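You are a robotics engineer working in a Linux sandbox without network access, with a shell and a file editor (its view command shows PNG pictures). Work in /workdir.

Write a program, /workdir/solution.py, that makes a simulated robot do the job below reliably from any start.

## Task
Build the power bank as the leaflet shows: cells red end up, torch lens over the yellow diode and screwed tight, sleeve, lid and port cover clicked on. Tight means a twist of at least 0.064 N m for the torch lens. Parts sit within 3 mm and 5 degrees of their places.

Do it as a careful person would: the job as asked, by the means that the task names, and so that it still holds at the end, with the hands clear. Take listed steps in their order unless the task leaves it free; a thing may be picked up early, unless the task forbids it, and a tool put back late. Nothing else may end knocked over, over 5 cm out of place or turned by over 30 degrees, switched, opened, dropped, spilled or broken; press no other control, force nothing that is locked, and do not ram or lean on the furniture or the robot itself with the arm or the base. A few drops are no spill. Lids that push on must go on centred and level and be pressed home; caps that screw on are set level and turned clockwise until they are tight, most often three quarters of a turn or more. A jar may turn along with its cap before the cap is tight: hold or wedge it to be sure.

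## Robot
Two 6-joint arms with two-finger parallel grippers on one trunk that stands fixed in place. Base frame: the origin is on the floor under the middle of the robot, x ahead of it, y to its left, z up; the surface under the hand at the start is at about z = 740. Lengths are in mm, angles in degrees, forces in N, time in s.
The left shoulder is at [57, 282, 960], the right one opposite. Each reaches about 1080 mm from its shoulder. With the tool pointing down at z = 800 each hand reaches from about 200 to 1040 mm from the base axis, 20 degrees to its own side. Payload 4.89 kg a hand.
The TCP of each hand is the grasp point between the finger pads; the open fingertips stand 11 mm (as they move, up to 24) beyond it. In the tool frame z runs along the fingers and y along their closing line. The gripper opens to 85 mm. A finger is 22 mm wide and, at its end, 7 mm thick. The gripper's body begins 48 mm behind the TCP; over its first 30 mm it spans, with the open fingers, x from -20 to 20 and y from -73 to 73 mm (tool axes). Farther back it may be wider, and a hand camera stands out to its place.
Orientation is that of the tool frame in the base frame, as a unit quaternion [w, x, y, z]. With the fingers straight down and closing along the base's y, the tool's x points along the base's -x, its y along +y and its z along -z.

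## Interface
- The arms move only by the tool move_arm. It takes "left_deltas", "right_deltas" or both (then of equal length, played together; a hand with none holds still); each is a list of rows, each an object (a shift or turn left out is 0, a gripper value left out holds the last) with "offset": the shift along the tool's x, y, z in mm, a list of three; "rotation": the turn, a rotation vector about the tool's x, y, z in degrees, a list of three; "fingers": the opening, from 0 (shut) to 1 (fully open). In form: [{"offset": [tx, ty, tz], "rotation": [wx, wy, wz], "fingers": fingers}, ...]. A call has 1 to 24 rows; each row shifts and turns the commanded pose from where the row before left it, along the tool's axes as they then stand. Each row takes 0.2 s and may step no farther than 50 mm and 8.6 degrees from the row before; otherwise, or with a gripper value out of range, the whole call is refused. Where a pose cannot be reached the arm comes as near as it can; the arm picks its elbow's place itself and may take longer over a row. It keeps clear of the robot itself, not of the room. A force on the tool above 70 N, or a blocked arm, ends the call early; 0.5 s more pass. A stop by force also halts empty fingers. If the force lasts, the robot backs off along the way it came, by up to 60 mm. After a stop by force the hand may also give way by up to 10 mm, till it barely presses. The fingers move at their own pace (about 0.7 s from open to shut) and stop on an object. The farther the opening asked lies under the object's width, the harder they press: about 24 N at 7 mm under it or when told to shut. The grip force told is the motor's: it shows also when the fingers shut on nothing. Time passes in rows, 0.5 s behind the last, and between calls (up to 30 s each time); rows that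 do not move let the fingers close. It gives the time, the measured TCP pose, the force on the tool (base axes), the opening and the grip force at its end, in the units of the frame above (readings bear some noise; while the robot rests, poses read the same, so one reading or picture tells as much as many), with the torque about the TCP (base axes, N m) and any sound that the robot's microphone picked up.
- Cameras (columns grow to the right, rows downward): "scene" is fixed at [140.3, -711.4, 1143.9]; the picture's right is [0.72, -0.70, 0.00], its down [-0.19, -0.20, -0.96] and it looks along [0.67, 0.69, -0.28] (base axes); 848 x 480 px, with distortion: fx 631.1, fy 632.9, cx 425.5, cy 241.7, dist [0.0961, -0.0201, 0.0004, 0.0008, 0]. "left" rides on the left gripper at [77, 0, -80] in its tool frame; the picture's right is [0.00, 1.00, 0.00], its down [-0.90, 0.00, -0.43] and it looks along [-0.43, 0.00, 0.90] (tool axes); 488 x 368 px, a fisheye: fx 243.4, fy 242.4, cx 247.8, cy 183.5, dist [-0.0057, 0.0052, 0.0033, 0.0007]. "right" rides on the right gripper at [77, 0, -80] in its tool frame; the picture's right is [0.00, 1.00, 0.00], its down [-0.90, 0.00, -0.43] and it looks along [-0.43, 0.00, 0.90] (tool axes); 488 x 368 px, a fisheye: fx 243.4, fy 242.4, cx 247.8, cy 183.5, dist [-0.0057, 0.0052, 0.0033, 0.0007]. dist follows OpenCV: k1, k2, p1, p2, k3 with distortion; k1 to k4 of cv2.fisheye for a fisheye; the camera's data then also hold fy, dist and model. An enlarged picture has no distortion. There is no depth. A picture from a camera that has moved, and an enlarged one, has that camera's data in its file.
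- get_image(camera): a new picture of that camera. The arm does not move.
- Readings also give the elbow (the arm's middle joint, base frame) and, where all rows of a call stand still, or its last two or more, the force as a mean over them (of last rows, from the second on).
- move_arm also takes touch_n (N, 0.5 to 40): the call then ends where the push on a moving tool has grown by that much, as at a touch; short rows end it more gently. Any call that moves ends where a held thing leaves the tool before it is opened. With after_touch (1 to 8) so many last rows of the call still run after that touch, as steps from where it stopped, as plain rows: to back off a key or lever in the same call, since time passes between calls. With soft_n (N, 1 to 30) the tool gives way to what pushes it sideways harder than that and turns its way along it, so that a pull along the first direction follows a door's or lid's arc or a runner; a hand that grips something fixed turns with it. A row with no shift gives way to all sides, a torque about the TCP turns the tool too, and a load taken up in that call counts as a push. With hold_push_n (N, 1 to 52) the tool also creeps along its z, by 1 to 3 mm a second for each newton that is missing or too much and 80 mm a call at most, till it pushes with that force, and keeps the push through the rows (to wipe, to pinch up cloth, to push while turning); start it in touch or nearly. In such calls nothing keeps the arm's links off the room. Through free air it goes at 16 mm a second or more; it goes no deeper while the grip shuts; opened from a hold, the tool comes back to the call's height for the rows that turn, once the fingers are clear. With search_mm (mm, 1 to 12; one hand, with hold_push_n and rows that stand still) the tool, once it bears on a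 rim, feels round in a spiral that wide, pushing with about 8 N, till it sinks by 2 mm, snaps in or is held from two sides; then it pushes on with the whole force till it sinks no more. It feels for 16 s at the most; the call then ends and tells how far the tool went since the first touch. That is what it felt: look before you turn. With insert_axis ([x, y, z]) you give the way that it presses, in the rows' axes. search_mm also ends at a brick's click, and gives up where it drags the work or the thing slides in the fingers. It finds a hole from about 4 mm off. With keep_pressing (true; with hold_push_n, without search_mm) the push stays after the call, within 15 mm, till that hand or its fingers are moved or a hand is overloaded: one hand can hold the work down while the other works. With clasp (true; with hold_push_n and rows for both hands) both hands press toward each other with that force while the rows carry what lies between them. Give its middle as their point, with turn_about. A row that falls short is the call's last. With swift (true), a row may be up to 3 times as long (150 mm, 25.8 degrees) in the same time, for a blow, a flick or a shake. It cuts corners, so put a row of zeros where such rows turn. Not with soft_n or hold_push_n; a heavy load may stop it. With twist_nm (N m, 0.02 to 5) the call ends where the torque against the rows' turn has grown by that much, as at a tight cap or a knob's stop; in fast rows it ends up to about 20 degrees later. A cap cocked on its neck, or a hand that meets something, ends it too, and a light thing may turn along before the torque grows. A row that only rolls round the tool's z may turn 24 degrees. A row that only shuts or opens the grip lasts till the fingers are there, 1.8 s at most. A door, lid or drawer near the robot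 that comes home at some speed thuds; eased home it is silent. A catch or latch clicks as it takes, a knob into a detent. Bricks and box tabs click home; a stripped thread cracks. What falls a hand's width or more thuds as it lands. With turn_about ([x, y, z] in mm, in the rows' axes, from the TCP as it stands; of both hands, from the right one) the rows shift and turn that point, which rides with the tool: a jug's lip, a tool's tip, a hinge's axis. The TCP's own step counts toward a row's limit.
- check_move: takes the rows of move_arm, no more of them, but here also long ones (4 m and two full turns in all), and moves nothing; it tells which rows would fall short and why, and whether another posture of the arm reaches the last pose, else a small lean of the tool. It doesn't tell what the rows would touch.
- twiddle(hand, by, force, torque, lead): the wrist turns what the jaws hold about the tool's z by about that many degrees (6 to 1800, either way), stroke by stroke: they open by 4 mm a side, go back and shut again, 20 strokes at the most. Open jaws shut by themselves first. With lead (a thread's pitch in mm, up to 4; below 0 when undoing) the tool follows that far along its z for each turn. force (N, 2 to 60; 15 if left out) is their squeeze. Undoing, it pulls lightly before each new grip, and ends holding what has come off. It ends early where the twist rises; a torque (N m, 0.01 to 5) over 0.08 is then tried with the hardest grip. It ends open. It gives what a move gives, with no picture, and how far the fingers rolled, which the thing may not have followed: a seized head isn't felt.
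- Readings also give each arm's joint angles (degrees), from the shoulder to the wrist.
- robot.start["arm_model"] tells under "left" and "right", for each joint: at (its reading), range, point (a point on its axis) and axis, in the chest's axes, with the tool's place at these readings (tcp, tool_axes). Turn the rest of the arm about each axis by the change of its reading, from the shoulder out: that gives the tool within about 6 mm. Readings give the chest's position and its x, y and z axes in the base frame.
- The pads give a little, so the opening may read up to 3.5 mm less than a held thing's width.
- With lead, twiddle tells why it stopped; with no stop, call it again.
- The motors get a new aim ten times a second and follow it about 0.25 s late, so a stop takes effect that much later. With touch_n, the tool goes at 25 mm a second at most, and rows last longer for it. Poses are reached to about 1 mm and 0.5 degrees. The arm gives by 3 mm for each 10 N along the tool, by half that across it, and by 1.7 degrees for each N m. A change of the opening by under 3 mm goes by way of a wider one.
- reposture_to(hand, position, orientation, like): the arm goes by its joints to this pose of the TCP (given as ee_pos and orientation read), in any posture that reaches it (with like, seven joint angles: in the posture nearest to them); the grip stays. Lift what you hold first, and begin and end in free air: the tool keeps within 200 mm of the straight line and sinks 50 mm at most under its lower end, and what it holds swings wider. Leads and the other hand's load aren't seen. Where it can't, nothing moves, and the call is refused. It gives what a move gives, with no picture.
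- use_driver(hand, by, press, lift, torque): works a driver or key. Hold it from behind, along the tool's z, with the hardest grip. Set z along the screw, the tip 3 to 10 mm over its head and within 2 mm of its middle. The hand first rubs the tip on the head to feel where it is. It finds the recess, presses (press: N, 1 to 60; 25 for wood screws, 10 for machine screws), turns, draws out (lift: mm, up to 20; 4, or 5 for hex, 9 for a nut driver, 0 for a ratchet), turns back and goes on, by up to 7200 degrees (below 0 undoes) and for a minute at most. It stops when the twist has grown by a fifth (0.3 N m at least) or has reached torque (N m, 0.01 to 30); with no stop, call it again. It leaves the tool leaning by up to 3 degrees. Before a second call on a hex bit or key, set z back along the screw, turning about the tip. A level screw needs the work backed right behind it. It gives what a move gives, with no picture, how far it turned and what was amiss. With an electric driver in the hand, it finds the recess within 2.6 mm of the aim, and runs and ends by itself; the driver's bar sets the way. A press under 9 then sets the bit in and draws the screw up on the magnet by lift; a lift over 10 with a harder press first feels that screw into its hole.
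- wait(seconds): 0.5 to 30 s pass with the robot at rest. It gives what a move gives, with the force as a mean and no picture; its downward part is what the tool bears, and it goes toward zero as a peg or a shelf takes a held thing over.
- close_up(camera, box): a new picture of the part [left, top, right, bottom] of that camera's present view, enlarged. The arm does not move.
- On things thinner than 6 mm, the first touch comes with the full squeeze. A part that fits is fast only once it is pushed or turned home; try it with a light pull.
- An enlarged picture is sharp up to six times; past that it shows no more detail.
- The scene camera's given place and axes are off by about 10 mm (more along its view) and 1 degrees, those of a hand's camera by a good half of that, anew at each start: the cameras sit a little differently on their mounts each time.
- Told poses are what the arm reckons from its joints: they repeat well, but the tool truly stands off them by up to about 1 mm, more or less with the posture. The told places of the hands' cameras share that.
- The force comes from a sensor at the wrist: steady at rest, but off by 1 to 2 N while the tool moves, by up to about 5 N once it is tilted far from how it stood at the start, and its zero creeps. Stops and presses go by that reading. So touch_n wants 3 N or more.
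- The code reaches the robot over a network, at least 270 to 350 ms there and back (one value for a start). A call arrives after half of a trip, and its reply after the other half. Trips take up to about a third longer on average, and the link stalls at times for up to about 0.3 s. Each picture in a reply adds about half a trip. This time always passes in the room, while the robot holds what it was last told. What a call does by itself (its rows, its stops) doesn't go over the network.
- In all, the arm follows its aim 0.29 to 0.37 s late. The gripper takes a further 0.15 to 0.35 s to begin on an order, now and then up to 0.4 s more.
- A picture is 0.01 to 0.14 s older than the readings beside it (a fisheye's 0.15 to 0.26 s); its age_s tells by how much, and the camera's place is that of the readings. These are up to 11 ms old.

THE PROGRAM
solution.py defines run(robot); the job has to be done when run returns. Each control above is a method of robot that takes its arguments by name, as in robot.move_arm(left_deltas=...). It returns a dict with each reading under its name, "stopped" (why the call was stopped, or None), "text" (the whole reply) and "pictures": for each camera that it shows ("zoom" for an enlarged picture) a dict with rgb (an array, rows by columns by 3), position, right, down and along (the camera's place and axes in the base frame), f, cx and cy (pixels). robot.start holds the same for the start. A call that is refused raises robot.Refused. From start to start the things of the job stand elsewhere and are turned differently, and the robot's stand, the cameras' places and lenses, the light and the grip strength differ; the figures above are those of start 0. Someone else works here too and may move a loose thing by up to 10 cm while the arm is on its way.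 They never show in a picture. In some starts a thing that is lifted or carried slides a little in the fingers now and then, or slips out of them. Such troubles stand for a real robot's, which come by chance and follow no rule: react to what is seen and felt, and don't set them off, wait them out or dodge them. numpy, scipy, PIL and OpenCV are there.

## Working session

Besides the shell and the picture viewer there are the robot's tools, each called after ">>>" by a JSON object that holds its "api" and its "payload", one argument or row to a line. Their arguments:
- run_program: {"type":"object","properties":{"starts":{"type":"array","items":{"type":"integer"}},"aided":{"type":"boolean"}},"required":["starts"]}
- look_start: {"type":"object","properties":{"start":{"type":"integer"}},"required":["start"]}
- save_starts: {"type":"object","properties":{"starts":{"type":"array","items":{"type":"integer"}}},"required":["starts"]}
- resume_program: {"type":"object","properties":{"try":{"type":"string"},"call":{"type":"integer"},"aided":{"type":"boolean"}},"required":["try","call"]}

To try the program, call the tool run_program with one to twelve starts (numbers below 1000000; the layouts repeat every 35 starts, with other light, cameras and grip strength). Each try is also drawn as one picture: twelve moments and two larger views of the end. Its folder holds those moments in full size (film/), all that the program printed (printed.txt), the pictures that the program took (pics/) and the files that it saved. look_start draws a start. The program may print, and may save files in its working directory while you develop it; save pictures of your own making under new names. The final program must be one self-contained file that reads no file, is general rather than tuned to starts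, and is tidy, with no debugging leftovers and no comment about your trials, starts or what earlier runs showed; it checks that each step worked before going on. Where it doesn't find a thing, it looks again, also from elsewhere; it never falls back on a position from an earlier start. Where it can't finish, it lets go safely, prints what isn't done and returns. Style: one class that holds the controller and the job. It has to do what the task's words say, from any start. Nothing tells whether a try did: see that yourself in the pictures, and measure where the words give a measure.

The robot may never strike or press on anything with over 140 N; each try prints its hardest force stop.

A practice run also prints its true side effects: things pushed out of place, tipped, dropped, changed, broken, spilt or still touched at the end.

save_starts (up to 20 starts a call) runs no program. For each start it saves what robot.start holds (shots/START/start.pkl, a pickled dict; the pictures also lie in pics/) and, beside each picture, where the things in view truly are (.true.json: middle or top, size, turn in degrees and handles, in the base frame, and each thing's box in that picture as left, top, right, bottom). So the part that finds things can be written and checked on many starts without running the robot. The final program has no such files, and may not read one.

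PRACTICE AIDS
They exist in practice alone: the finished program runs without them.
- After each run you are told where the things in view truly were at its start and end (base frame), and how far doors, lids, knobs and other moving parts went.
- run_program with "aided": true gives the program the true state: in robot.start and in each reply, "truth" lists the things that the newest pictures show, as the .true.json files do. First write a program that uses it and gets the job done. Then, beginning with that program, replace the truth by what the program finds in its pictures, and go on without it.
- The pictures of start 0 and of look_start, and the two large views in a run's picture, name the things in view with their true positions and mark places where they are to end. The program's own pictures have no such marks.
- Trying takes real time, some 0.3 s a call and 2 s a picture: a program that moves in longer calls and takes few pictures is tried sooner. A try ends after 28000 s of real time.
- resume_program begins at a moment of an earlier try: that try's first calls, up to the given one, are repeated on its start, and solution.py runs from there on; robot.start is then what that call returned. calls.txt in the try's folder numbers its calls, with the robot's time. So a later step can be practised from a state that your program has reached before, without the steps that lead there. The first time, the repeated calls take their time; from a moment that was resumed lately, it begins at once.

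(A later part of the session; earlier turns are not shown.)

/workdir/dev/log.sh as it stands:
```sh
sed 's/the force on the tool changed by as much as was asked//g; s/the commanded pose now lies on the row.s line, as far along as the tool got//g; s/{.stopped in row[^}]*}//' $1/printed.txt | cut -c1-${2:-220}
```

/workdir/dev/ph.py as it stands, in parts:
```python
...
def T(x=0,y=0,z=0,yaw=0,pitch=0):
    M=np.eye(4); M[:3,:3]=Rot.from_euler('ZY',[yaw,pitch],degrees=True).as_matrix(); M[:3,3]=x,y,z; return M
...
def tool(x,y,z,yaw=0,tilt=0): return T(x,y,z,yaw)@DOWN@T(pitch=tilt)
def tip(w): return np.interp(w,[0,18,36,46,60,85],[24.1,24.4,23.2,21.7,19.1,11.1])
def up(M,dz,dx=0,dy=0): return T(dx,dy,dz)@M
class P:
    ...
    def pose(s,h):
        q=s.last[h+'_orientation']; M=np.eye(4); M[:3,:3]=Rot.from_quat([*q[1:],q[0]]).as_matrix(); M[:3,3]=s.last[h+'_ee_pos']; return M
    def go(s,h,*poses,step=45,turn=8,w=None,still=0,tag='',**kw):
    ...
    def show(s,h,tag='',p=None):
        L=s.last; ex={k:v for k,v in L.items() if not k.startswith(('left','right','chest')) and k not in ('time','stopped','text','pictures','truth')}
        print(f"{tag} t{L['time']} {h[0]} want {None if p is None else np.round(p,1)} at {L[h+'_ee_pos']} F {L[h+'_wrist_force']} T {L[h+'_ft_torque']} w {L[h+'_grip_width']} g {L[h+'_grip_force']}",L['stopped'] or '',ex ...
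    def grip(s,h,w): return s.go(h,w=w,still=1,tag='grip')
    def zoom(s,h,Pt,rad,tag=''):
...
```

>>> {"api": "resume_program", "payload": {
  "try": "012_start0",
  "call": 269,
  "aided": true
}}

```text
start 0: the program ran to its end; ended at 648 s after 43 calls; force stops 0; side effects: none; picture: runs/014_start0/film.png
truly, at the start (base frame, mm): minus plate middle [760.0, -200.0, 757.0], turned -90.0 degrees; deep cell holder middle [755.0, -356.0, 763.0], turned -87.0 degrees; battery cell middle [745.0, 255.0, 780.0], turned -90.0 degrees; battery cell middle [745.0, 213.0, 780.0], turned -43.0 degrees; battery cell middle [745.0, 171.0, 780.0], turned 4.0 degrees; battery cell middle [745.0, 129.0, 780.0], turned 51.0 degrees; battery cell middle [745.0, 87.0, 780.0], turned 98.0 degrees; battery cell middle [805.0, 255.0, 780.0], turned 145.0 degrees; battery cell middle [805.0, 213.0, 780.0], turned -168.0 degrees; battery cell middle [805.0, 171.0, 780.0], turned -121.0 degrees; battery cell middle [805.0, 129.0, 780.0], turned -74.0 degrees; battery cell middle [805.0, 87.0, 780.0], turned -27.0 degrees; shallow cell holder middle [634.0, -77.0, 750.0], turned 63.0 degrees; plus plate middle [842.0, -340.0, 757.0], turned -90.0 degrees; circuit board middle [925.0, -200.0, 760.0], turned -90.0 degrees; case sleeve middle [915.0, 240.0, 785.0], turned -90.0 degrees
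truly, at the end (base frame, mm): case sleeve middle [865.0, -45.0, 796.0], turned -90.0 degrees; top lid middle [865.0, -45.0, 839.0], turned -90.0 degrees; torch lens middle [865.0, -83.0, 850.0], turned -83.0 degrees; port cover middle [865.0, -19.0, 848.0], turned -90.0 degrees; bottom shell middle [865.0, -45.0, 753.0], turned -90.0 degrees; beige job board middle [845.0, -45.0, 772.0], turned -90.0 degrees; power bank leaflet middle [1111.0, -14.0, 873.0], turned -88.0 degrees
re': [866.0, -45.0, 753.0], 'size': [116.0, 52.0, 10.0], 'yaw': -90.0, 'tilt': 0, 'foot_top_z': [748.0, 758.0]}
 t622.2 r want [865.3 -83.  869.9] at [865.5, -82.8, 870.6] F [-0.4, -0.2, -0.5] T [-0.01, -0.1, -0.02] w 25.0 g 24.2  
grip t623.9 r want None at [865.4, -82.7, 870.5] F [-0.6, -0.2, -0.5] T [0.02, -0.07, -0.03] w 38.7 g 0.1  
 t627.5 r want [865.3 -55.  895. ] at [865.6, -54.7, 895.5] F [-0.9, -0.6, -1.0] T [0.08, -0.12, -0.03] w 65.9 g 0.1  
 t628.8 r want [865.3 -55.  855.6] at [865.0, -55.3, 855.0] F [-1.1, 0.0, 0.3] T [0.0, -0.15, -0.03] w 65.9 g 0.0  
grip t631.3 r want None at [865.0, -55.4, 855.5] F [-0.7, 0.4, 0.5] T [-0.09, -0.09, -0.03] w 51.5 g 23.8  
base t633.0 r want None at [865.0, -55.4, 855.5] F [-0.6, 0.7, 0.1] T [-0.12, -0.06, -0.03] w 51.5 g 23.8  
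pull lid t634.8 r want [865.1 -55.2 856.7] at [864.9, -55.5, 856.1] F [-0.2, 0.3, -1.1] T [-0.06, 0.0, -0.03] w 51.5 g 23.3  
pull lid t636.7 r want [865.  -55.3 857.7] at [865.0, -55.4, 857.4] F [-0.9, 0.0, -2.0] T [-0.01, -0.12, -0.02] w 51.5 g 23.8  
pull lid t638.5 r want [865.  -55.3 858.8] at [865.0, -55.4, 858.8] F [-1.1, -0.4, -2.2] T [0.04, -0.13, -0.05] w 51.5 g 23.2  
pull lid t640.4 r want [865.  -55.4 860. ] at [865.2, -55.3, 859.7] F [-0.6, -0.4, -2.1] T [0.04, -0.05, -0.03] w 51.5 g 23.7  
pull lid t642.2 r want [865.1 -55.3 861.1] at [865.1, -55.3, 861.2] F [-1.3, -0.2, -1.9] T [0.01, -0.17, -0.03] w 51.5 g 23.7  
pull lid t644.0 r want [865.1 -55.3 862.3] at [865.2, -55.3, 862.2] F [-0.6, 0.6, -1.4] T [-0.1, -0.07, -0.05] w 51.5 g 24.2  
    {'name': 'case sleeve', 'centre': [865.0, -45.0, 803.0], 'size': [116.0, 52.0, 74.0], 'yaw': -90.0, 'tilt': 0, 'foot_top_z': [765.0, 840.0]}
    {'name': 'top lid', 'centre': [865.0, -45.0, 845.0], 'size': [116.0, 52.0, 20.0], 'yaw': -90.0, 'tilt': 0, 'foot_top_z': [835.0, 855.0]}
    {'name': 'torch lens', 'centre': [865.0, -83.0, 856.0], 'size': [25.0, 25.0, 14.0], 'yaw': -83.0, 'tilt': 0, 'foot_top_z': [849.0, 863.0]}
    {'name': 'port cover', 'centre': [865.0, -19.0, 855.0], 'size': [26.0, 34.0, 11.0], 'yaw': -90.0, 'tilt': 0, 'foot_top_z': [849.0, 860.0]}
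    {'name': 'bottom shell', 'centre': [865.0, -45.0, 753.0], 'size': [116.0, 52.0, 10.0], 'yaw': -90.0, 'tilt': 0, 'foot_top_z': [748.0, 758.0]}
 t646.5 r want [865.3 -55.  855.6] at [865.1, -55.4, 856.0] F [-1.1, 0.0, -1.6] T [0.0, -0.15, -0.02] w 51.5 g 23.9  
grip t648.1 r want None at [865.1, -55.4, 856.0] F [-1.5, 0.9, -0.8] T [-0.13, -0.19, -0.01] w 65.6 g 0.1
```

```bash
cd /workdir; sh dev/log.sh runs/014_start0 420 | grep -v "^ t"
```

```text
{'by': 720, 'torque': 0.08, 'lead': 2} t541.0 r want None at [865.6, -83.1, 868.8] F [-1.0, -0.3, 0.2] T [0.05, -0.14, -0.02] w 38.1 g 0.0  {'fingers rolled': 720.0, 'strokes': 6}
[-0.002, -0.001, 1.0, -0.005]
    {'name': 'top lid', 'centre': [866.0, -45.0, 839.0], 'size': [116.0, 52.0, 20.0], 'yaw': -91.0, 'tilt': 0, 'foot_top_z': [828.0, 849.0]}
    {'name': 'torch lens', 'centre': [865.0, -83.0, 851.0], 'size': [25.0, 25.0, 14.0], 'yaw': -89.0, 'tilt': 0, 'foot_top_z': [844.0, 858.0]}
{'by': 720, 'torque': 0.08, 'lead': 2} t579.4 r want None at [866.3, -82.8, 868.9] F [-1.0, -0.1, -0.4] T [0.02, -0.14, -0.03] w 38.1 g 0.1 the twist at the wrist rose to the torque asked for {'fingers rolled': 340.0, 'strokes': 5}
[0.0, -0.024, 1.0, -0.011]
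    {'name': 'top lid', 'centre': [865.0, -45.0, 839.0], 'size': [116.0, 52.0, 20.0], 'yaw': -89.0, 'tilt': 0, 'foot_top_z': [828.0, 849.0]}
    {'name': 'torch lens', 'centre': [866.0, -83.0, 850.0], 'size': [25.0, 25.0, 14.0], 'yaw': -82.0, 'tilt': 0, 'foot_top_z': [843.0, 857.0]}
grip t585.2 r want None at [864.9, -18.4, 870.6] F [-0.4, -0.4, 0.2] T [0.06, -0.08, -0.01] w 12.2 g 23.6  
base t586.8 r want None at [864.9, -18.4, 870.6] F [-0.5, -0.3, 0.0] T [0.05, -0.09, -0.02] w 12.2 g 23.7  
pull cover t588.7 r want [865.  -18.5 871.7] at [865.1, -18.5, 871.1] F [0.1, 0.6, -1.4] T [-0.05, 0.0, -0.02] w 12.2 g 23.9  
pull cover t590.5 r want [865.  -18.5 872.7] at [864.9, -18.4, 872.8] F [-0.6, 0.7, -2.4] T [-0.08, -0.07, -0.03] w 12.2 g 23.3  
pull cover t592.5 r want [865.  -18.4 873.9] at [865.2, -18.4, 873.3] F [-1.3, 0.1, -1.5] T [0.02, -0.17, -0.03] w 12.2 g 24.0  
pull cover t594.4 r want [865.1 -18.4 874.9] at [865.2, -18.2, 875.0] F [-0.6, 0.3, -1.8] T [-0.03, -0.08, -0.03] w 12.2 g 23.4  
pull cover t596.2 r want [865.1 -18.4 876.2] at [864.9, -18.5, 876.2] F [-1.2, 0.7, -1.5] T [-0.07, -0.15, -0.05] w 12.2 g 24.1  
pull cover t598.1 r want [865.  -18.4 877.4] at [865.1, -18.6, 877.0] F [-1.2, 1.0, -1.8] T [-0.12, -0.16, -0.05] w 12.2 g 23.7  
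    {'name': 'case sleeve', 'centre': [865.0, -45.0, 803.0], 'size': [116.0, 52.0, 74.0], 'yaw': -90.0, 'tilt': 0, 'foot_top_z': [766.0, 840.0]}
    {'name': 'top lid', 'centre': [865.0, -45.0, 845.0], 'size': [116.0, 52.0, 20.0], 'yaw': -90.0, 'tilt': 0, 'foot_top_z': [835.0, 855.0]}
    {'name': 'torch lens', 'centre': [865.0, -83.0, 856.0], 'size': [25.0, 25.0, 14.0], 'yaw': -83.0, 'tilt': 0, 'foot_top_z': [849.0, 863.0]}
    {'name': 'port cover', 'centre': [865.0, -19.0, 855.0], 'size': [26.0, 34.0, 11.0], 'yaw': -90.0, 'tilt': 0, 'foot_top_z': [849.0, 860.0]}
    {'name': 'bottom shell', 'centre': [866.0, -45.0, 753.0], 'size': [116.0, 52.0, 10.0], 'yaw': -90.0, 'tilt': 0, 'foot_top_z': [748.0, 758.0]}
grip t602.1 r want None at [865.4, -18.4, 870.8] F [-0.9, 0.3, -0.3] T [-0.04, -0.12, -0.03] w 25.9 g 0.1  
grip t607.1 r want None at [865.0, -83.2, 870.4] F [-0.5, 0.3, -0.6] T [-0.08, -0.06, -0.04] w 25.0 g 24.0  
base t608.8 r want None at [865.0, -83.2, 870.4] F [-0.1, 0.8, -0.7] T [-0.15, 0.0, -0.03] w 25.0 g 23.3  
pull lens t610.6 r want [865.1 -83.1 871.4] at [865.3, -83.1, 871.2] F [-0.7, 0.5, -2.2] T [-0.11, -0.09, -0.04] w 25.0 g 24.1  
pull lens t612.5 r want [865.2 -83.1 872.6] at [865.2, -83.3, 872.1] F [-0.3, -0.4, -1.5] T [0.01, -0.03, -0.04] w 25.0 g 24.5  
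pull lens t614.4 r want [865.2 -83.2 873.6] at [865.2, -83.2, 873.6] F [-1.5, 0.0, -2.3] T [-0.05, -0.19, -0.04] w 25.0 g 24.1  
pull lens t616.2 r want [865.2 -83.2 874.8] at [865.2, -83.4, 874.3] F [-0.1, 0.6, -2.2] T [-0.13, 0.0, -0.05] w 25.0 g 23.3  
pull lens t618.0 r want [865.2 -83.2 875.9] at [865.1, -83.2, 876.1] F [-0.9, 0.4, -1.8] T [-0.12, -0.1, -0.04] w 25.0 g 23.8  
pull lens t619.9 r want [865.2 -83.2 877.1] at [865.4, -83.3, 877.2] F [-1.4, 0.5, -2.0] T [-0.12, -0.19, -0.04] w 25.0 g 23.6  
    {'name': 'case sleeve', 'centre': [865.0, -45.0, 803.0], 'size': [116.0, 52.0, 74.0], 'yaw': -90.0, 'tilt': 0, 'foot_top_z': [765.0, 840.0]}
    {'name': 'top lid', 'centre': [865.0, -46.0, 845.0], 'size': [116.0, 52.0, 20.0], 'yaw': -90.0, 'tilt': 0, 'foot_top_z': [835.0, 855.0]}
    {'name': 'torch lens', 'centre': [865.0, -84.0, 856.0], 'size': [25.0, 25.0, 14.0], 'yaw': -83.0, 'tilt': 0, 'foot_top_z': [849.0, 863.0]}
    {'name': 'port cover', 'centre': [866.0, -20.0, 855.0], 'size': [26.0, 34.0, 11.0], 'yaw': -90.0, 'tilt': 0, 'foot_top_z': [849.0, 860.0]}
    {'name': 'bottom shell', 'centre': [866.0, -45.0, 753.0], 'size': [116.0, 52.0, 10.0], 'yaw': -90.0, 'tilt': 0, 'foot_top_z': [748.0, 758.0]}
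grip t623.9 r want None at [865.4, -82.7, 870.5] F [-0.6, -0.2, -0.5] T [0.02, -0.07, -0.03] w 38.7 g 0.1  
grip t631.3 r want None at [865.0, -55.4, 855.5] F [-0.7, 0.4, 0.5] T [-0.09, -0.09, -0.03] w 51.5 g 23.8  
base t633.0 r want None at [865.0, -55.4, 855.5] F [-0.6, 0.7, 0.1] T [-0.12, -0.06, -0.03] w 51.5 g 23.8  
pull lid t634.8 r want [865.1 -55.2 856.7] at [864.9, -55.5, 856.1] F [-0.2, 0.3, -1.1] T [-0.06, 0.0, -0.03] w 51.5 g 23.3  
pull lid t636.7 r want [865.  -55.3 857.7] at [865.0, -55.4, 857.4] F [-0.9, 0.0, -2.0] T [-0.01, -0.12, -0.02] w 51.5 g 23.8  
pull lid t638.5 r want [865.  -55.3 858.8] at [865.0, -55.4, 858.8] F [-1.1, -0.4, -2.2] T [0.04, -0.13, -0.05] w 51.5 g 23.2  
pull lid t640.4 r want [865.  -55.4 860. ] at [865.2, -55.3, 859.7] F [-0.6, -0.4, -2.1] T [0.04, -0.05, -0.03] w 51.5 g 23.7  
pull lid t642.2 r want [865.1 -55.3 861.1] at [865.1, -55.3, 861.2] F [-1.3, -0.2, -1.9] T [0.01, -0.17, -0.03] w 51.5 g 23.7  
pull lid t644.0 r want [865.1 -55.3 862.3] at [865.2, -55.3, 862.2] F [-0.6, 0.6, -1.4] T [-0.1, -0.07, -0.05] w 51.5 g 24.2  
    {'name': 'case sleeve', 'centre': [865.0, -45.0, 803.0], 'size': [116.0, 52.0, 74.0], 'yaw': -90.0, 'tilt': 0, 'foot_top_z': [765.0, 840.0]}
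    {'name': 'top lid', 'centre': [865.0, -45.0, 845.0], 'size': [116.0, 52.0, 20.0], 'yaw': -90.0, 'tilt': 0, 'foot_top_z': [835.0, 855.0]}
    {'name': 'torch lens', 'centre': [865.0, -83.0, 856.0], 'size': [25.0, 25.0, 14.0], 'yaw': -83.0, 'tilt': 0, 'foot_top_z': [849.0, 863.0]}
    {'name': 'port cover', 'centre': [865.0, -19.0, 855.0], 'size': [26.0, 34.0, 11.0], 'yaw': -90.0, 'tilt': 0, 'foot_top_z': [849.0, 860.0]}
    {'name': 'bottom shell', 'centre': [865.0, -45.0, 753.0], 'size': [116.0, 52.0, 10.0], 'yaw': -90.0, 'tilt': 0, 'foot_top_z': [748.0, 758.0]}
grip t648.1 r want None at [865.1, -55.4, 856.0] F [-1.5, 0.9, -0.8] T [-0.13, -0.19, -0.01] w 65.6 g 0.1  
```

```bash
cd /workdir; grep -n "451.5" runs/012_start0/calls.txt; cat > solution.py <<'E'
import sys; sys.path.insert(0,'/workdir/dev')
from ph import *
def run(robot):
    s=P(robot); h='right'
    def tr(*names):
        z=s.zoom(h,[865,-45,840],70,'x')
        print('   ',[(t['name'],t['centre'],t['yaw'],t['tilt'],t['foot_top_z']) for t in z['truth'] if any(n in t['name'] for n in names)])
    def tw(**k):
        s.last=robot.twiddle(hand=h,**k); s.show(h,str(k)); s.aim[h]=s.pose(h); print(s.last['right_orientation']); tr('lens','lid')
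    def pull(name,y,ztip,w,yaw,n=7):
        G=tool(865.3,y,ztip+tip(w),yaw)
        s.go(h,up(s.aim[h],895-s.aim[h][2,3]),up(G,895-G[2,3]),w=w+14); s.go(h,G); s.grip(h,0); s.go(h,still=3,tag='base')
        for i in range(n): s.go(h,up(s.aim[h],1.2),still=3,tag='pull '+name)
        tr('lens','lid','cover','sleeve','shell')
        s.go(h,G,step=2,touch_n=12,tag='back'); s.grip(h,w+14)
    s.grip(h,26); tr('lens','lid','cover','sleeve','shell')
    pull('cover',-18.6,846,12,0)
    pull('lid',-55,835,52,90)
    G=tool(925,-300,751+tip(25),0)
    s.go(h,up(s.aim[h],40),up(G,125),up(G,70),w=43); s.go(h,G); s.grip(h,0); s.go(h,up(G,125))
    Q=tool(865,-83,844.5+tip(25),0)
    s.go(h,up(Q,30),up(Q,10)); s.go(h,up(Q,-5),step=1,touch_n=3,tag='touch'); tr('lens','lid')
    for i in range(5): tw(by=240,torque=0.08,lead=1)
E
```

```text
246:246 451.5 s move_arm
```

>>> {"api": "resume_program", "payload": {
  "try": "012_start0",
  "call": 246,
  "aided": true
}}

```text
start 0: the program ran to its end; ended at 635 s after 47 calls; force stops 0; side effects: none; picture: runs/015_start0/film.png
truly, at the start (base frame, mm): minus plate middle [760.0, -200.0, 757.0], turned -90.0 degrees; deep cell holder middle [755.0, -356.0, 763.0], turned -87.0 degrees; battery cell middle [745.0, 255.0, 780.0], turned -90.0 degrees; battery cell middle [745.0, 213.0, 780.0], turned -43.0 degrees; battery cell middle [745.0, 171.0, 780.0], turned 4.0 degrees; battery cell middle [745.0, 129.0, 780.0], turned 51.0 degrees; battery cell middle [745.0, 87.0, 780.0], turned 98.0 degrees; battery cell middle [805.0, 255.0, 780.0], turned 145.0 degrees; battery cell middle [805.0, 213.0, 780.0], turned -168.0 degrees; battery cell middle [805.0, 171.0, 780.0], turned -121.0 degrees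; battery cell middle [805.0, 129.0, 780.0], turned -74.0 degrees; battery cell middle [805.0, 87.0, 780.0], turned -27.0 degrees; shallow cell holder middle [634.0, -77.0, 750.0], turned 63.0 degrees; plus plate middle [842.0, -340.0, 757.0], turned -90.0 degrees; circuit board middle [925.0, -200.0, 760.0], turned -90.0 degrees; case sleeve middle [915.0, 240.0, 785.0], turned -90.0 degrees
truly, at the end (base frame, mm): case sleeve middle [865.0, -46.0, 796.0], turned -89.0 degrees; top lid middle [865.0, -46.0, 839.0], turned -89.0 degrees; torch lens middle [866.0, -84.0, 850.0], turned -80.0 degrees; port cover middle [865.0, -20.0, 848.0], turned -89.0 degrees; bottom shell middle [866.0, -45.0, 753.0], turned -90.0 degrees; beige job board middle [845.0, -45.0, 772.0], turned -90.0 degrees; power bank leaflet middle [1111.0, -14.0, 873.0], turned -88.0 degrees
0.05, -0.1, -0.04] w 25.0 g 24.0  
 t515.3 r want [865.  -83.  878.4] at [865.7, -82.7, 878.4] F [-0.4, -0.7, 0.0] T [0.11, -0.06, -0.04] w 25.0 g 24.1  
touch t518.4 r want [865.  -83.  863.4] at [865.5, -83.1, 871.8] F [0.2, -0.4, 1.5] T [0.1, 0.01, -0.03] w 25.0 g 23.0 stopped in row 11 (right hand): the force on the tool changed by as much as was asked; the commanded pose now lies on the row's line, as far along as the tool got {'stopped in row 11 (right hand)': "the force on the tool changed by as much as was asked; the commanded pose now lies on the row's line, as far along as the tool got"}
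    [('top lid', [866.0, -45.0, 838.0], -90.0, 1, [828.0, 849.0]), ('torch lens', [865.0, -83.0, 852.0], -90.0, 0, [845.0, 859.0])]
{'by': 240, 'torque': 0.08, 'lead': 1} t539.1 r want None at [865.9, -82.8, 871.6] F [0.1, 0.3, -0.3] T [-0.03, 0.02, -0.03] w 38.1 g 0.2  {'fingers rolled': 240.0, 'strokes': 3}
[-0.003, 0.502, 0.865, -0.003]
    [('top lid', [866.0, -45.0, 839.0], -90.0, 0, [828.0, 849.0]), ('torch lens', [866.0, -83.0, 852.0], 30.0, 0, [845.0, 859.0])]
{'by': 240, 'torque': 0.08, 'lead': 1} t558.7 r want None at [865.1, -83.8, 870.6] F [-0.5, -0.6, -0.2] T [0.09, -0.07, -0.03] w 38.1 g 0.1  {'fingers rolled': 240.0, 'strokes': 2}
[-0.002, 0.866, 0.499, -0.006]
    [('top lid', [866.0, -45.0, 839.0], -91.0, 0, [828.0, 849.0]), ('torch lens', [865.0, -83.0, 851.0], 150.0, 0, [844.0, 858.0])]
{'by': 240, 'torque': 0.08, 'lead': 1} t587.6 r want None at [865.8, -83.4, 869.6] F [-0.6, 0.2, -1.1] T [-0.03, -0.08, -0.05] w 38.1 g 0.2  {'fingers rolled': 240.0, 'strokes': 3}
[-0.002, 0.0, 1.0, -0.003]
    [('top lid', [866.0, -46.0, 839.0], -91.0, 0, [828.0, 849.0]), ('torch lens', [865.0, -84.0, 851.0], -89.0, 0, [844.0, 858.0])]
{'by': 240, 'torque': 0.08, 'lead': 1} t607.9 r want None at [865.7, -83.7, 869.5] F [-0.1, 0.8, -0.7] T [-0.13, 0.02, -0.04] w 38.1 g 0.0  {'fingers rolled': 240.0, 'strokes': 3}
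[-0.002, 0.499, 0.867, -0.005]
    [('top lid', [866.0, -46.0, 839.0], -91.0, 0, [828.0, 849.0]), ('torch lens', [865.0, -84.0, 850.0], 31.0, 0, [843.0, 857.0])]
{'by': 240, 'torque': 0.08, 'lead': 1} t634.0 r want None at [866.5, -83.0, 869.8] F [-0.6, 0.2, -0.6] T [-0.04, -0.08, -0.02] w 37.8 g 0.0 the twist at the wrist rose to the torque asked for {'fingers rolled': 105.0, 'strokes': 3}
[-0.006, -0.486, 0.874, -0.003]
    [('top lid', [865.0, -46.0, 839.0], -89.0, 0, [828.0, 849.0]), ('torch lens', [866.0, -84.0, 850.0], -80.0, 0, [843.0, 857.0])]
```

```bash
cd /workdir; sh dev/log.sh runs/015_start0 420 | grep -v "^ t"
```

```text
grip t453.1 r want None at [865.8, -18.7, 870.3] F [-0.4, -1.1, -0.1] T [0.16, -0.04, -0.03] w 25.9 g 0.1  
    [('case sleeve', [866.0, -45.0, 795.0], -90.0, 0, [758.0, 832.0]), ('top lid', [866.0, -45.0, 837.0], -90.0, 0, [827.0, 848.0]), ('torch lens', [925.0, -300.0, 755.0], -90.0, 0, [748.0, 762.0]), ('port cover', [866.0, -19.0, 847.0], -90.0, 0, [841.0, 852.0]), ('bottom shell', [866.0, -45.0, 753.0], -90.0, 0, [748.0, 758.0])]
grip t458.1 r want None at [864.9, -18.0, 870.6] F [-0.3, 0.0, -0.4] T [0.04, -0.03, -0.02] w 12.2 g 23.5  {'heard': 'pop'}
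base t459.7 r want None at [864.9, -18.0, 870.6] F [-0.5, 0.3, -0.6] T [0.02, -0.06, -0.02] w 12.2 g 23.8  
pull cover t461.6 r want [865.  -18.2 871.7] at [865.0, -18.2, 871.7] F [-0.1, 1.1, 0.3] T [-0.15, -0.01, -0.04] w 12.2 g 23.9  
pull cover t463.5 r want [865.  -18.2 872.9] at [864.8, -18.0, 872.3] F [0.2, 0.3, -1.6] T [-0.01, 0.04, -0.03] w 12.2 g 23.2  
pull cover t465.3 r want [865.  -18.1 873.9] at [865.3, -17.9, 873.5] F [-0.2, -0.2, -1.9] T [0.04, -0.02, -0.04] w 12.2 g 24.0  
pull cover t467.1 r want [865.1 -18.1 875. ] at [865.0, -18.1, 874.8] F [-0.2, 0.0, -1.9] T [0.04, -0.02, -0.04] w 12.2 g 24.0  
pull cover t469.0 r want [865.  -18.1 876.1] at [865.6, -17.8, 875.3] F [-0.3, 0.1, -2.0] T [0.02, -0.04, -0.04] w 12.2 g 24.2  
pull cover t470.9 r want [865.2 -18.  877.1] at [865.3, -17.8, 877.2] F [-0.8, -0.1, -1.7] T [0.04, -0.12, -0.04] w 12.2 g 24.0  
pull cover t472.7 r want [865.2 -17.9 878.3] at [865.4, -17.8, 878.2] F [-0.4, 0.3, -1.5] T [-0.02, -0.05, -0.03] w 12.2 g 23.8  
    [('case sleeve', [866.0, -44.0, 803.0], -90.0, 0, [766.0, 840.0]), ('top lid', [866.0, -44.0, 845.0], -90.0, 0, [835.0, 855.0]), ('torch lens', [925.0, -300.0, 755.0], -90.0, 0, [748.0, 762.0]), ('port cover', [866.0, -18.0, 855.0], -90.0, 0, [849.0, 860.0]), ('bottom shell', [866.0, -45.0, 753.0], -90.0, 0, [748.0, 758.0])]
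back t475.4 r want [865.3 -18.6 870.3] at [864.9, -18.4, 871.6] F [-0.2, 0.1, 0.9] T [0.0, 0.0, -0.02] w 12.2 g 23.6  
grip t477.0 r want None at [865.1, -18.4, 870.6] F [-0.2, 1.0, -0.9] T [-0.14, -0.01, -0.03] w 25.9 g 0.0  
grip t484.4 r want None at [865.2, -54.9, 855.4] F [-0.2, 0.2, 0.0] T [-0.02, -0.02, -0.04] w 51.5 g 23.3  
base t486.1 r want None at [865.2, -54.9, 855.4] F [-0.2, 0.2, 0.2] T [-0.02, -0.01, -0.04] w 51.5 g 24.5  
pull lid t487.9 r want [865.2 -54.9 856.6] at [865.4, -55.3, 856.5] F [-0.7, -0.1, -1.2] T [0.01, -0.09, -0.05] w 51.5 g 23.8  
pull lid t489.7 r want [865.3 -55.  857.8] at [865.5, -55.0, 857.4] F [-0.9, 0.0, -1.8] T [0.0, -0.11, -0.03] w 51.5 g 23.3  
pull lid t491.6 r want [865.4 -55.  858.9] at [865.2, -55.1, 858.9] F [-0.9, 0.0, -1.2] T [0.0, -0.13, -0.03] w 51.5 g 23.2  
pull lid t493.4 r want [865.3 -55.  860.1] at [865.5, -55.3, 860.1] F [0.4, -0.5, -0.8] T [0.08, 0.06, -0.03] w 51.5 g 24.0  
pull lid t495.2 r want [865.4 -55.1 861.3] at [865.6, -55.5, 861.3] F [-0.4, 0.0, -1.7] T [0.0, -0.04, -0.03] w 51.5 g 23.7  
pull lid t497.1 r want [865.4 -55.2 862.5] at [865.6, -55.1, 862.3] F [-0.2, -0.5, -2.1] T [0.07, -0.02, -0.04] w 51.5 g 23.8  
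pull lid t498.9 r want [865.5 -55.2 863.6] at [865.6, -55.2, 864.0] F [-0.2, 0.4, -1.7] T [-0.08, -0.03, -0.04] w 51.5 g 23.9  
    [('case sleeve', [865.0, -45.0, 804.0], -90.0, 0, [767.0, 842.0]), ('top lid', [865.0, -45.0, 847.0], -90.0, 0, [837.0, 857.0]), ('torch lens', [925.0, -300.0, 755.0], -90.0, 0, [748.0, 762.0]), ('port cover', [865.0, -19.0, 856.0], -90.0, 0, [851.0, 862.0]), ('bottom shell', [865.0, -45.0, 753.0], -90.0, 0, [748.0, 758.0])]
back t501.6 r want [865.3 -55.  855.6] at [865.6, -55.4, 856.1] F [-0.5, 0.4, -0.1] T [-0.07, -0.07, -0.03] w 51.5 g 23.9  
grip t503.2 r want None at [865.5, -55.3, 855.9] F [0.0, 0.6, 0.1] T [-0.09, 0.0, -0.04] w 65.6 g 0.1  
grip t511.1 r want None at [925.2, -300.0, 775.1] F [-0.8, -0.2, 0.1] T [0.04, -0.12, -0.04] w 25.0 g 23.6  
touch t518.4 r want [865.  -83.  863.4] at [865.5, -83.1, 871.8] F [0.2, -0.4, 1.5] T [0.1, 0.01, -0.03] w 25.0 g 23.0 stopped in row 11 (right hand): ;  
    [('top lid', [866.0, -45.0, 838.0], -90.0, 1, [828.0, 849.0]), ('torch lens', [865.0, -83.0, 852.0], -90.0, 0, [845.0, 859.0])]
{'by': 240, 'torque': 0.08, 'lead': 1} t539.1 r want None at [865.9, -82.8, 871.6] F [0.1, 0.3, -0.3] T [-0.03, 0.02, -0.03] w 38.1 g 0.2  {'fingers rolled': 240.0, 'strokes': 3}
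[-0.003, 0.502, 0.865, -0.003]
    [('top lid', [866.0, -45.0, 839.0], -90.0, 0, [828.0, 849.0]), ('torch lens', [866.0, -83.0, 852.0], 30.0, 0, [845.0, 859.0])]
{'by': 240, 'torque': 0.08, 'lead': 1} t558.7 r want None at [865.1, -83.8, 870.6] F [-0.5, -0.6, -0.2] T [0.09, -0.07, -0.03] w 38.1 g 0.1  {'fingers rolled': 240.0, 'strokes': 2}
[-0.002, 0.866, 0.499, -0.006]
    [('top lid', [866.0, -45.0, 839.0], -91.0, 0, [828.0, 849.0]), ('torch lens', [865.0, -83.0, 851.0], 150.0, 0, [844.0, 858.0])]
{'by': 240, 'torque': 0.08, 'lead': 1} t587.6 r want None at [865.8, -83.4, 869.6] F [-0.6, 0.2, -1.1] T [-0.03, -0.08, -0.05] w 38.1 g 0.2  {'fingers rolled': 240.0, 'strokes': 3}
[-0.002, 0.0, 1.0, -0.003]
    [('top lid', [866.0, -46.0, 839.0], -91.0, 0, [828.0, 849.0]), ('torch lens', [865.0, -84.0, 851.0], -89.0, 0, [844.0, 858.0])]
{'by': 240, 'torque': 0.08, 'lead': 1} t607.9 r want None at [865.7, -83.7, 869.5] F [-0.1, 0.8, -0.7] T [-0.13, 0.02, -0.04] w 38.1 g 0.0  {'fingers rolled': 240.0, 'strokes': 3}
[-0.002, 0.499, 0.867, -0.005]
    [('top lid', [866.0, -46.0, 839.0], -91.0, 0, [828.0, 849.0]), ('torch lens', [865.0, -84.0, 850.0], 31.0, 0, [843.0, 857.0])]
{'by': 240, 'torque': 0.08, 'lead': 1} t634.0 r want None at [866.5, -83.0, 869.8] F [-0.6, 0.2, -0.6] T [-0.04, -0.08, -0.02] w 37.8 g 0.0 the twist at the wrist rose to the torque asked for {'fingers rolled': 105.0, 'strokes': 3}
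[-0.006, -0.486, 0.874, -0.003]
    [('top lid', [865.0, -46.0, 839.0], -89.0, 0, [828.0, 849.0]), ('torch lens', [866.0, -84.0, 850.0], -80.0, 0, [843.0, 857.0])]
```

```bash
cd /workdir; cat > solution.py <<'E'
import sys; sys.path.insert(0,'/workdir/dev')
from ph import *
def run(robot):
    s=P(robot); h='right'
    def tr(*names):
        z=s.zoom(h,[865,-45,840],70,'x')
        print('   ',[(t['name'][:8],t['centre'],t['yaw'],t['tilt']) for t in z['truth'] if any(n in t['name'] for n in ('lid','cover','sleeve','shell'))])
    s.grip(h,26)
    G=tool(865.6,-50,835+tip(52),90)
    s.go(h,up(s.aim[h],895-s.aim[h][2,3]),up(G,895-G[2,3]),w=62); s.go(h,G); s.grip(h,0); s.go(h,still=3,tag='base')
    def probe(name,d,n,until):
        A=s.aim[h].copy()
        for i in range(n):
            B=T(*(np.array(d)*(i+1)))@A
            r=s.go(h,B,still=3,tag=name); s.aim[h]=B
            if until in r.get('heard',''): break
        tr(); s.go(h,A,still=3,tag='back'); s.aim[h]=A
        return r.get('heard','')
    for name,d,n in (('up',(0,0,1.),8),('x',(.5,0,0),8),('y',(0,.5,0),8)):
        if 'pop' in probe(name,d,n,'pop'): probe('down',(0,0,-1.),10,'snap')
E
```

```text
(no output)
```

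>>> {"api": "resume_program", "payload": {
  "try": "012_start0",
  "call": 246,
  "aided": true
}}

```text
start 0: the program ran to its end; ended at 531 s after 45 calls; force stops 0; side effects: pb lid is still touched; picture: runs/016_start0/film.png
truly, at the start (base frame, mm): minus plate middle [760.0, -200.0, 757.0], turned -90.0 degrees; deep cell holder middle [755.0, -356.0, 763.0], turned -87.0 degrees; battery cell middle [745.0, 255.0, 780.0], turned -90.0 degrees; battery cell middle [745.0, 213.0, 780.0], turned -43.0 degrees; battery cell middle [745.0, 171.0, 780.0], turned 4.0 degrees; battery cell middle [745.0, 129.0, 780.0], turned 51.0 degrees; battery cell middle [745.0, 87.0, 780.0], turned 98.0 degrees; battery cell middle [805.0, 255.0, 780.0], turned 145.0 degrees; battery cell middle [805.0, 213.0, 780.0], turned -168.0 degrees; battery cell middle [805.0, 171.0, 780.0], turned -121.0 degrees; battery cell middle [805.0, 129.0, 780.0], turned -74.0 degrees; battery cell middle [805.0, 87.0, 780.0], turned -27.0 degrees; shallow cell holder middle [634.0, -77.0, 750.0], turned 63.0 degrees; plus plate middle [842.0, -340.0, 757.0], turned -90.0 degrees; circuit board middle [925.0, -200.0, 760.0], turned -90.0 degrees; case sleeve middle [915.0, 240.0, 785.0], turned -90.0 degrees
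truly, at the end (base frame, mm): case sleeve middle [865.0, -45.0, 795.0], turned -90.0 degrees; top lid middle [865.0, -45.0, 837.0], turned -90.0 degrees; torch lens middle [925.0, -300.0, 755.0], turned -90.0 degrees; port cover middle [865.0, -19.0, 847.0], turned -90.0 degrees; bottom shell middle [866.0, -45.0, 753.0], turned -90.0 degrees; beige job board middle [845.0, -45.0, 772.0], turned -90.0 degrees; power bank leaflet middle [1111.0, -14.0, 873.0], turned -88.0 degrees
0.05, 0.02, -0.02] w 51.5 g 24.3  
y t500.1 r want [865.5 -48.7 856. ] at [865.8, -49.1, 856.2] F [0.2, -2.0, 2.6] T [-0.03, -0.01, -0.02] w 51.5 g 23.7  
y t501.9 r want [865.5 -48.2 856. ] at [865.8, -49.1, 856.2] F [0.3, -1.7, 3.3] T [-0.08, 0.0, -0.02] w 51.5 g 23.9  
y t503.8 r want [865.5 -47.7 856. ] at [865.5, -48.9, 856.4] F [0.4, -2.6, 3.3] T [-0.08, 0.01, 0.0] w 51.5 g 23.7  
y t505.6 r want [865.5 -47.2 856. ] at [865.5, -48.9, 856.4] F [0.7, -2.8, 3.2] T [-0.04, 0.06, 0.01] w 51.5 g 23.6  
y t507.5 r want [865.5 -46.7 856. ] at [865.5, -47.5, 856.3] F [-0.7, -2.9, 3.5] T [-0.13, -0.07, -0.07] w 51.5 g 23.5  {'heard': 'pop'}
    [('case sle', [865.0, -43.0, 795.0], -90.0, 0), ('top lid', [865.0, -43.0, 837.0], -90.0, 0), ('port cov', [865.0, -17.0, 847.0], -90.0, 0), ('bottom s', [865.0, -44.0, 753.0], -90.0, 0)]
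back t509.9 r want [865.5 -49.7 856. ] at [865.0, -49.3, 856.2] F [-0.7, 0.1, 0.2] T [0.06, -0.03, -0.04] w 51.5 g 24.6  
down t511.8 r want [865.5 -49.7 855. ] at [865.2, -49.6, 856.2] F [-1.2, 0.0, 2.0] T [0.08, -0.07, -0.03] w 51.5 g 23.9  
down t513.7 r want [865.5 -49.7 854. ] at [865.3, -49.7, 856.1] F [-1.3, 0.2, 3.3] T [0.04, -0.05, -0.03] w 51.5 g 24.1  
down t515.6 r want [865.5 -49.7 853. ] at [865.3, -49.8, 856.1] F [-1.5, 0.1, 5.3] T [0.04, -0.05, -0.03] w 51.5 g 23.7  
down t517.4 r want [865.5 -49.7 852. ] at [865.4, -49.8, 856.1] F [-1.7, 0.6, 7.5] T [-0.04, -0.03, -0.03] w 51.5 g 23.9  
down t519.2 r want [865.5 -49.7 851. ] at [865.5, -49.9, 855.9] F [-1.5, 0.4, 9.1] T [-0.02, 0.06, -0.04] w 51.5 g 24.2  
down t521.1 r want [865.5 -49.7 850. ] at [865.6, -49.9, 855.8] F [-1.6, 0.7, 10.8] T [-0.07, 0.1, -0.06] w 51.5 g 23.7  
down t522.9 r want [865.5 -49.7 849. ] at [865.6, -49.9, 855.8] F [-1.6, 0.6, 12.3] T [-0.07, 0.15, -0.06] w 51.5 g 23.8  
down t524.8 r want [865.5 -49.7 848. ] at [865.7, -49.9, 855.8] F [-1.8, 0.3, 14.0] T [-0.05, 0.18, -0.05] w 51.5 g 23.4  
down t526.6 r want [865.5 -49.7 847. ] at [865.7, -49.9, 855.8] F [-2.3, 0.3, 16.3] T [-0.06, 0.16, -0.03] w 51.5 g 24.2  
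down t528.5 r want [865.5 -49.7 846. ] at [865.8, -49.9, 855.7] F [-2.2, -0.2, 17.7] T [-0.01, 0.22, -0.05] w 51.5 g 23.7  
    [('case sle', [866.0, -45.0, 795.0], -90.0, 0), ('top lid', [866.0, -45.0, 837.0], -90.0, 0), ('port cov', [866.0, -19.0, 847.0], -90.0, 0), ('bottom s', [866.0, -45.0, 753.0], -90.0, 0)]
back t530.9 r want [865.5 -49.7 856. ] at [865.2, -49.2, 856.1] F [0.3, 0.2, -0.1] T [-0.08, -0.03, -0.03] w 51.5 g 24.4
```

```bash
cd /workdir; sh dev/log.sh runs/016_start0 420 | grep -v "^ t" | sed 's/ w 51.5 g [0-9.]*//; s/ t[0-9.]* r//'
```

```text
grip want None at [865.8, -18.7, 870.3] F [-0.4, -1.1, -0.1] T [0.16, -0.04, -0.03] w 25.9 g 0.1  
grip want None at [865.4, -49.5, 856.2] F [0.3, 0.1, 2.3] T [0.02, 0.0, -0.03]  
base want None at [865.4, -49.5, 856.2] F [0.2, 0.4, 2.6] T [-0.04, 0.02, -0.04]  
up want [865.5 -49.7 857. ] at [865.3, -49.5, 856.2] F [0.4, 0.4, -0.2] T [-0.02, 0.04, -0.02]  
up want [865.5 -49.7 858. ] at [865.3, -49.5, 856.2] F [0.2, 0.4, -2.9] T [-0.04, 0.06, -0.03]  
up want [865.5 -49.7 859. ] at [865.3, -49.6, 856.3] F [0.2, 0.4, -6.3] T [-0.04, 0.09, -0.03]  
up want [865.5 -49.7 860. ] at [865.5, -49.9, 857.5] F [-0.1, 0.0, -7.8] T [-0.01, 0.0, -0.03]  
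up want [865.5 -49.7 861. ] at [865.6, -49.9, 858.0] F [-0.9, 0.0, -7.7] T [-0.03, -0.08, -0.02]  
up want [865.5 -49.7 862. ] at [865.5, -50.0, 859.6] F [-0.8, 0.2, -7.1] T [-0.09, -0.05, -0.02]  
up want [865.5 -49.7 863. ] at [865.8, -49.9, 860.3] F [-1.0, 0.4, -7.7] T [-0.11, -0.06, -0.02]  
up want [865.5 -49.7 864. ] at [865.7, -49.8, 860.9] F [-0.4, 0.4, -7.9] T [-0.09, 0.05, -0.02]  
    [('case sle', [866.0, -45.0, 800.0], -90.0, 0), ('top lid', [865.0, -45.0, 842.0], -90.0, 0), ('port cov', [866.0, -19.0, 851.0], -90.0, 0), ('bottom s', [866.0, -45.0, 757.0], -90.0, 0)]
back want [865.5 -49.7 856. ] at [865.6, -50.1, 856.2] F [-0.4, 0.4, 0.7] T [-0.07, 0.01, 0.0]  
x want [866.  -49.7 856. ] at [865.6, -50.1, 856.2] F [0.2, 0.5, 1.7] T [-0.06, 0.05, -0.02]  
x want [866.5 -49.7 856. ] at [865.5, -50.1, 856.2] F [0.1, 0.1, 1.8] T [-0.01, 0.04, -0.04]  
x want [867.  -49.7 856. ] at [866.0, -50.0, 856.2] F [-2.2, -0.1, 2.6] T [-0.02, 0.12, 0.01]  
x want [867.5 -49.7 856. ] at [866.0, -50.0, 856.2] F [-2.2, -0.3, 3.0] T [0.02, 0.11, 0.01]  
x want [868.  -49.7 856. ] at [866.3, -49.8, 856.2] F [-3.3, -0.4, 2.6] T [-0.02, 0.16, 0.0]  
x want [868.5 -49.7 856. ] at [866.7, -49.5, 856.2] F [-6.3, -2.1, 2.8] T [-0.01, 0.11, 0.01]  
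x want [869.  -49.7 856. ] at [867.1, -49.5, 856.3] F [-6.6, -0.9, 3.7] T [-0.01, 0.26, 0.02]  
x want [869.5 -49.7 856. ] at [867.1, -49.4, 856.3] F [-6.4, -1.2, 3.9] T [0.05, 0.29, 0.02]  
    [('case sle', [866.0, -45.0, 795.0], -90.0, 1), ('top lid', [867.0, -45.0, 837.0], -90.0, 1), ('port cov', [867.0, -19.0, 847.0], -90.0, 1), ('bottom s', [866.0, -45.0, 753.0], -90.0, 1)]
back want [865.5 -49.7 856. ] at [866.0, -49.6, 856.2] F [1.1, -0.6, 2.0] T [0.11, 0.06, -0.01]  
y want [865.5 -49.2 856. ] at [865.9, -49.5, 856.2] F [0.6, -0.3, 2.5] T [0.05, 0.02, -0.02]  
y want [865.5 -48.7 856. ] at [865.8, -49.1, 856.2] F [0.2, -2.0, 2.6] T [-0.03, -0.01, -0.02]  
y want [865.5 -48.2 856. ] at [865.8, -49.1, 856.2] F [0.3, -1.7, 3.3] T [-0.08, 0.0, -0.02]  
y want [865.5 -47.7 856. ] at [865.5, -48.9, 856.4] F [0.4, -2.6, 3.3] T [-0.08, 0.01, 0.0]  
y want [865.5 -47.2 856. ] at [865.5, -48.9, 856.4] F [0.7, -2.8, 3.2] T [-0.04, 0.06, 0.01]  
y want [865.5 -46.7 856. ] at [865.5, -47.5, 856.3] F [-0.7, -2.9, 3.5] T [-0.13, -0.07, -0.07]  {'heard': 'pop'}
    [('case sle', [865.0, -43.0, 795.0], -90.0, 0), ('top lid', [865.0, -43.0, 837.0], -90.0, 0), ('port cov', [865.0, -17.0, 847.0], -90.0, 0), ('bottom s', [865.0, -44.0, 753.0], -90.0, 0)]
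back want [865.5 -49.7 856. ] at [865.0, -49.3, 856.2] F [-0.7, 0.1, 0.2] T [0.06, -0.03, -0.04]  
down want [865.5 -49.7 855. ] at [865.2, -49.6, 856.2] F [-1.2, 0.0, 2.0] T [0.08, -0.07, -0.03]  
down want [865.5 -49.7 854. ] at [865.3, -49.7, 856.1] F [-1.3, 0.2, 3.3] T [0.04, -0.05, -0.03]  
down want [865.5 -49.7 853. ] at [865.3, -49.8, 856.1] F [-1.5, 0.1, 5.3] T [0.04, -0.05, -0.03]  
down want [865.5 -49.7 852. ] at [865.4, -49.8, 856.1] F [-1.7, 0.6, 7.5] T [-0.04, -0.03, -0.03]  
down want [865.5 -49.7 851. ] at [865.5, -49.9, 855.9] F [-1.5, 0.4, 9.1] T [-0.02, 0.06, -0.04]  
down want [865.5 -49.7 850. ] at [865.6, -49.9, 855.8] F [-1.6, 0.7, 10.8] T [-0.07, 0.1, -0.06]  
down want [865.5 -49.7 849. ] at [865.6, -49.9, 855.8] F [-1.6, 0.6, 12.3] T [-0.07, 0.15, -0.06]  
down want [865.5 -49.7 848. ] at [865.7, -49.9, 855.8] F [-1.8, 0.3, 14.0] T [-0.05, 0.18, -0.05]  
down want [865.5 -49.7 847. ] at [865.7, -49.9, 855.8] F [-2.3, 0.3, 16.3] T [-0.06, 0.16, -0.03]  
down want [865.5 -49.7 846. ] at [865.8, -49.9, 855.7] F [-2.2, -0.2, 17.7] T [-0.01, 0.22, -0.05]  
    [('case sle', [866.0, -45.0, 795.0], -90.0, 0), ('top lid', [866.0, -45.0, 837.0], -90.0, 0), ('port cov', [866.0, -19.0, 847.0], -90.0, 0), ('bottom s', [866.0, -45.0, 753.0], -90.0, 0)]
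back want [865.5 -49.7 856. ] at [865.2, -49.2, 856.1] F [0.3, 0.2, -0.1] T [-0.08, -0.03, -0.03]  
```

```bash
cd /workdir; tail -1 runs/016_start0/calls.txt; cat > solution.py <<'E'
import sys; sys.path.insert(0,'/workdir/dev')
from ph import *
def run(robot):
    s=P(robot); h='right'
    def tr(*names):
        z=s.zoom(h,[865,-45,840],70,'x')
        print('   ',[(t['name'][:8],t['centre'],t['yaw'],t['tilt']) for t in z['truth'] if any(n in t['name'] for n in ('lid','cover','sleeve','shell'))])
    def probe(name,d,n,until):
        A=s.aim[h].copy()
        for i in range(n):
            B=T(*(np.array(d)*(i+1)))@A
            r=s.go(h,B,still=3,tag=name); s.aim[h]=B
            if until in r.get('heard',''): break
        tr(); s.go(h,A,still=3,tag='back'); s.aim[h]=A
        return r.get('heard','')
    s.grip(h,62); tr()
    G=tool(865.3,-50,844+tip(0),0)
    s.go(h,up(s.aim[h],895-s.aim[h][2,3]),up(G,895-G[2,3]),w=62); s.grip(h,0); s.go(h,G)
    probe('down',(0,0,-1.),12,'snap')
    s.go(h,up(G,30),tag='up'); tr()
E
```

```text
291 530.9 s move_arm
```

>>> {"api": "resume_program", "payload": {
  "try": "016_start0",
  "call": 291,
  "aided": true
}}

```text
start 0: the program ran to its end; ended at 567 s after 21 calls; force stops 0; side effects: none; picture: runs/017_start0/film.png
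truly, at the start (base frame, mm): minus plate middle [760.0, -200.0, 757.0], turned -90.0 degrees; deep cell holder middle [755.0, -356.0, 763.0], turned -87.0 degrees; battery cell middle [745.0, 255.0, 780.0], turned -90.0 degrees; battery cell middle [745.0, 213.0, 780.0], turned -43.0 degrees; battery cell middle [745.0, 171.0, 780.0], turned 4.0 degrees; battery cell middle [745.0, 129.0, 780.0], turned 51.0 degrees; battery cell middle [745.0, 87.0, 780.0], turned 98.0 degrees; battery cell middle [805.0, 255.0, 780.0], turned 145.0 degrees; battery cell middle [805.0, 213.0, 780.0], turned -168.0 degrees; battery cell middle [805.0, 171.0, 780.0], turned -121.0 degrees; battery cell middle [805.0, 129.0, 780.0], turned -74.0 degrees; battery cell middle [805.0, 87.0, 780.0], turned -27.0 degrees; shallow cell holder middle [634.0, -77.0, 750.0], turned 63.0 degrees; plus plate middle [842.0, -340.0, 757.0], turned -90.0 degrees; circuit board middle [925.0, -200.0, 760.0], turned -90.0 degrees; case sleeve middle [915.0, 240.0, 785.0], turned -90.0 degrees
truly, at the end (base frame, mm): case sleeve middle [865.0, -44.0, 795.0], turned -90.0 degrees; top lid middle [865.0, -45.0, 837.0], turned -90.0 degrees; torch lens middle [925.0, -300.0, 755.0], turned -90.0 degrees; port cover middle [865.0, -19.0, 847.0], turned -90.0 degrees; bottom shell middle [866.0, -45.0, 753.0], turned -90.0 degrees; beige job board middle [845.0, -45.0, 772.0], turned -90.0 degrees; power bank leaflet middle [1111.0, -14.0, 873.0], turned -88.0 degrees
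.0, 847.0], -90.0, 0), ('bottom s', [866.0, -45.0, 753.0], -90.0, 0)]
 t536.7 r want [865.3 -50.  895. ] at [865.4, -50.2, 894.6] F [-0.9, -0.5, -0.2] T [0.1, -0.12, -0.03] w 61.4 g 0.1  
grip t538.8 r want None at [865.4, -50.2, 894.7] F [-0.4, 0.1, -0.2] T [0.01, -0.06, -0.04] w 0.0 g 19.2  
 t540.1 r want [865.3 -50.  868.1] at [865.2, -50.3, 868.1] F [0.1, 0.2, 0.0] T [0.0, 0.01, -0.01] w 0.0 g 18.4  
down t541.9 r want [865.3 -50.1 867.1] at [865.2, -50.3, 866.9] F [-0.2, 0.1, -0.7] T [-0.01, -0.02, -0.01] w 0.0 g 19.4  
down t543.8 r want [865.3 -50.1 866.1] at [865.2, -50.1, 865.7] F [-0.2, 0.1, -0.5] T [0.0, -0.03, -0.02] w 0.0 g 19.8  
down t545.6 r want [865.3 -50.1 865.1] at [865.2, -50.1, 865.2] F [-0.8, -0.3, 1.6] T [0.06, -0.11, -0.03] w 0.0 g 13.5  
down t547.5 r want [865.3 -50.1 864.1] at [865.1, -50.0, 865.2] F [-0.7, -0.4, 2.8] T [0.06, -0.1, -0.03] w 0.0 g 14.2  
down t549.4 r want [865.3 -50.1 863.1] at [865.2, -49.9, 865.3] F [-1.2, -0.5, 4.5] T [0.06, -0.13, -0.04] w 0.0 g 14.1  
down t551.2 r want [865.3 -50.1 862.1] at [865.3, -49.9, 865.3] F [-1.4, -0.6, 6.0] T [0.07, -0.15, -0.03] w 0.0 g 13.9  
down t553.1 r want [865.3 -50.1 861.1] at [865.3, -49.9, 865.3] F [-1.4, -0.6, 8.1] T [0.06, -0.11, -0.03] w 0.0 g 14.2  
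down t554.9 r want [865.3 -50.1 860.1] at [865.4, -49.8, 865.3] F [-1.9, -0.6, 9.4] T [0.03, -0.11, -0.03] w 0.0 g 14.0  
down t556.8 r want [865.3 -50.1 859.1] at [865.4, -49.8, 865.2] F [-2.2, -0.8, 10.9] T [0.05, -0.1, -0.03] w 0.0 g 13.7  
down t558.6 r want [865.3 -50.1 858.1] at [865.2, -49.9, 865.2] F [-0.7, 0.2, 12.0] T [0.11, -0.09, -0.03] w 0.0 g 13.6  
down t560.5 r want [865.3 -50.1 857.1] at [865.4, -49.9, 865.2] F [-1.7, -1.0, 14.0] T [0.08, -0.04, -0.04] w 0.0 g 14.1  
down t562.3 r want [865.3 -50.1 856.1] at [865.5, -49.8, 865.1] F [-2.0, -0.5, 15.7] T [-0.04, 0.05, -0.04] w 0.0 g 14.4  
    [('case sle', [865.0, -44.0, 795.0], -90.0, 0), ('top lid', [865.0, -44.0, 837.0], -90.0, 0), ('port cov', [865.0, -18.0, 847.0], -90.0, 0), ('bottom s', [866.0, -45.0, 753.0], -90.0, 0)]
back t564.7 r want [865.3 -50.1 868.1] at [865.3, -49.8, 868.1] F [-0.1, -0.4, -0.6] T [0.04, 0.0, -0.05] w 0.0 g 19.4  
up t566.0 r want [865.3 -50.  898.1] at [865.2, -50.1, 897.7] F [-1.3, 0.0, -1.0] T [-0.02, -0.18, -0.06] w 0.0 g 19.2  
    [('case sle', [865.0, -44.0, 795.0], -90.0, 0), ('top lid', [865.0, -45.0, 837.0], -90.0, 0), ('port cov', [865.0, -19.0, 847.0], -90.0, 0), ('bottom s', [866.0, -45.0, 753.0], -90.0, 0)]
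```

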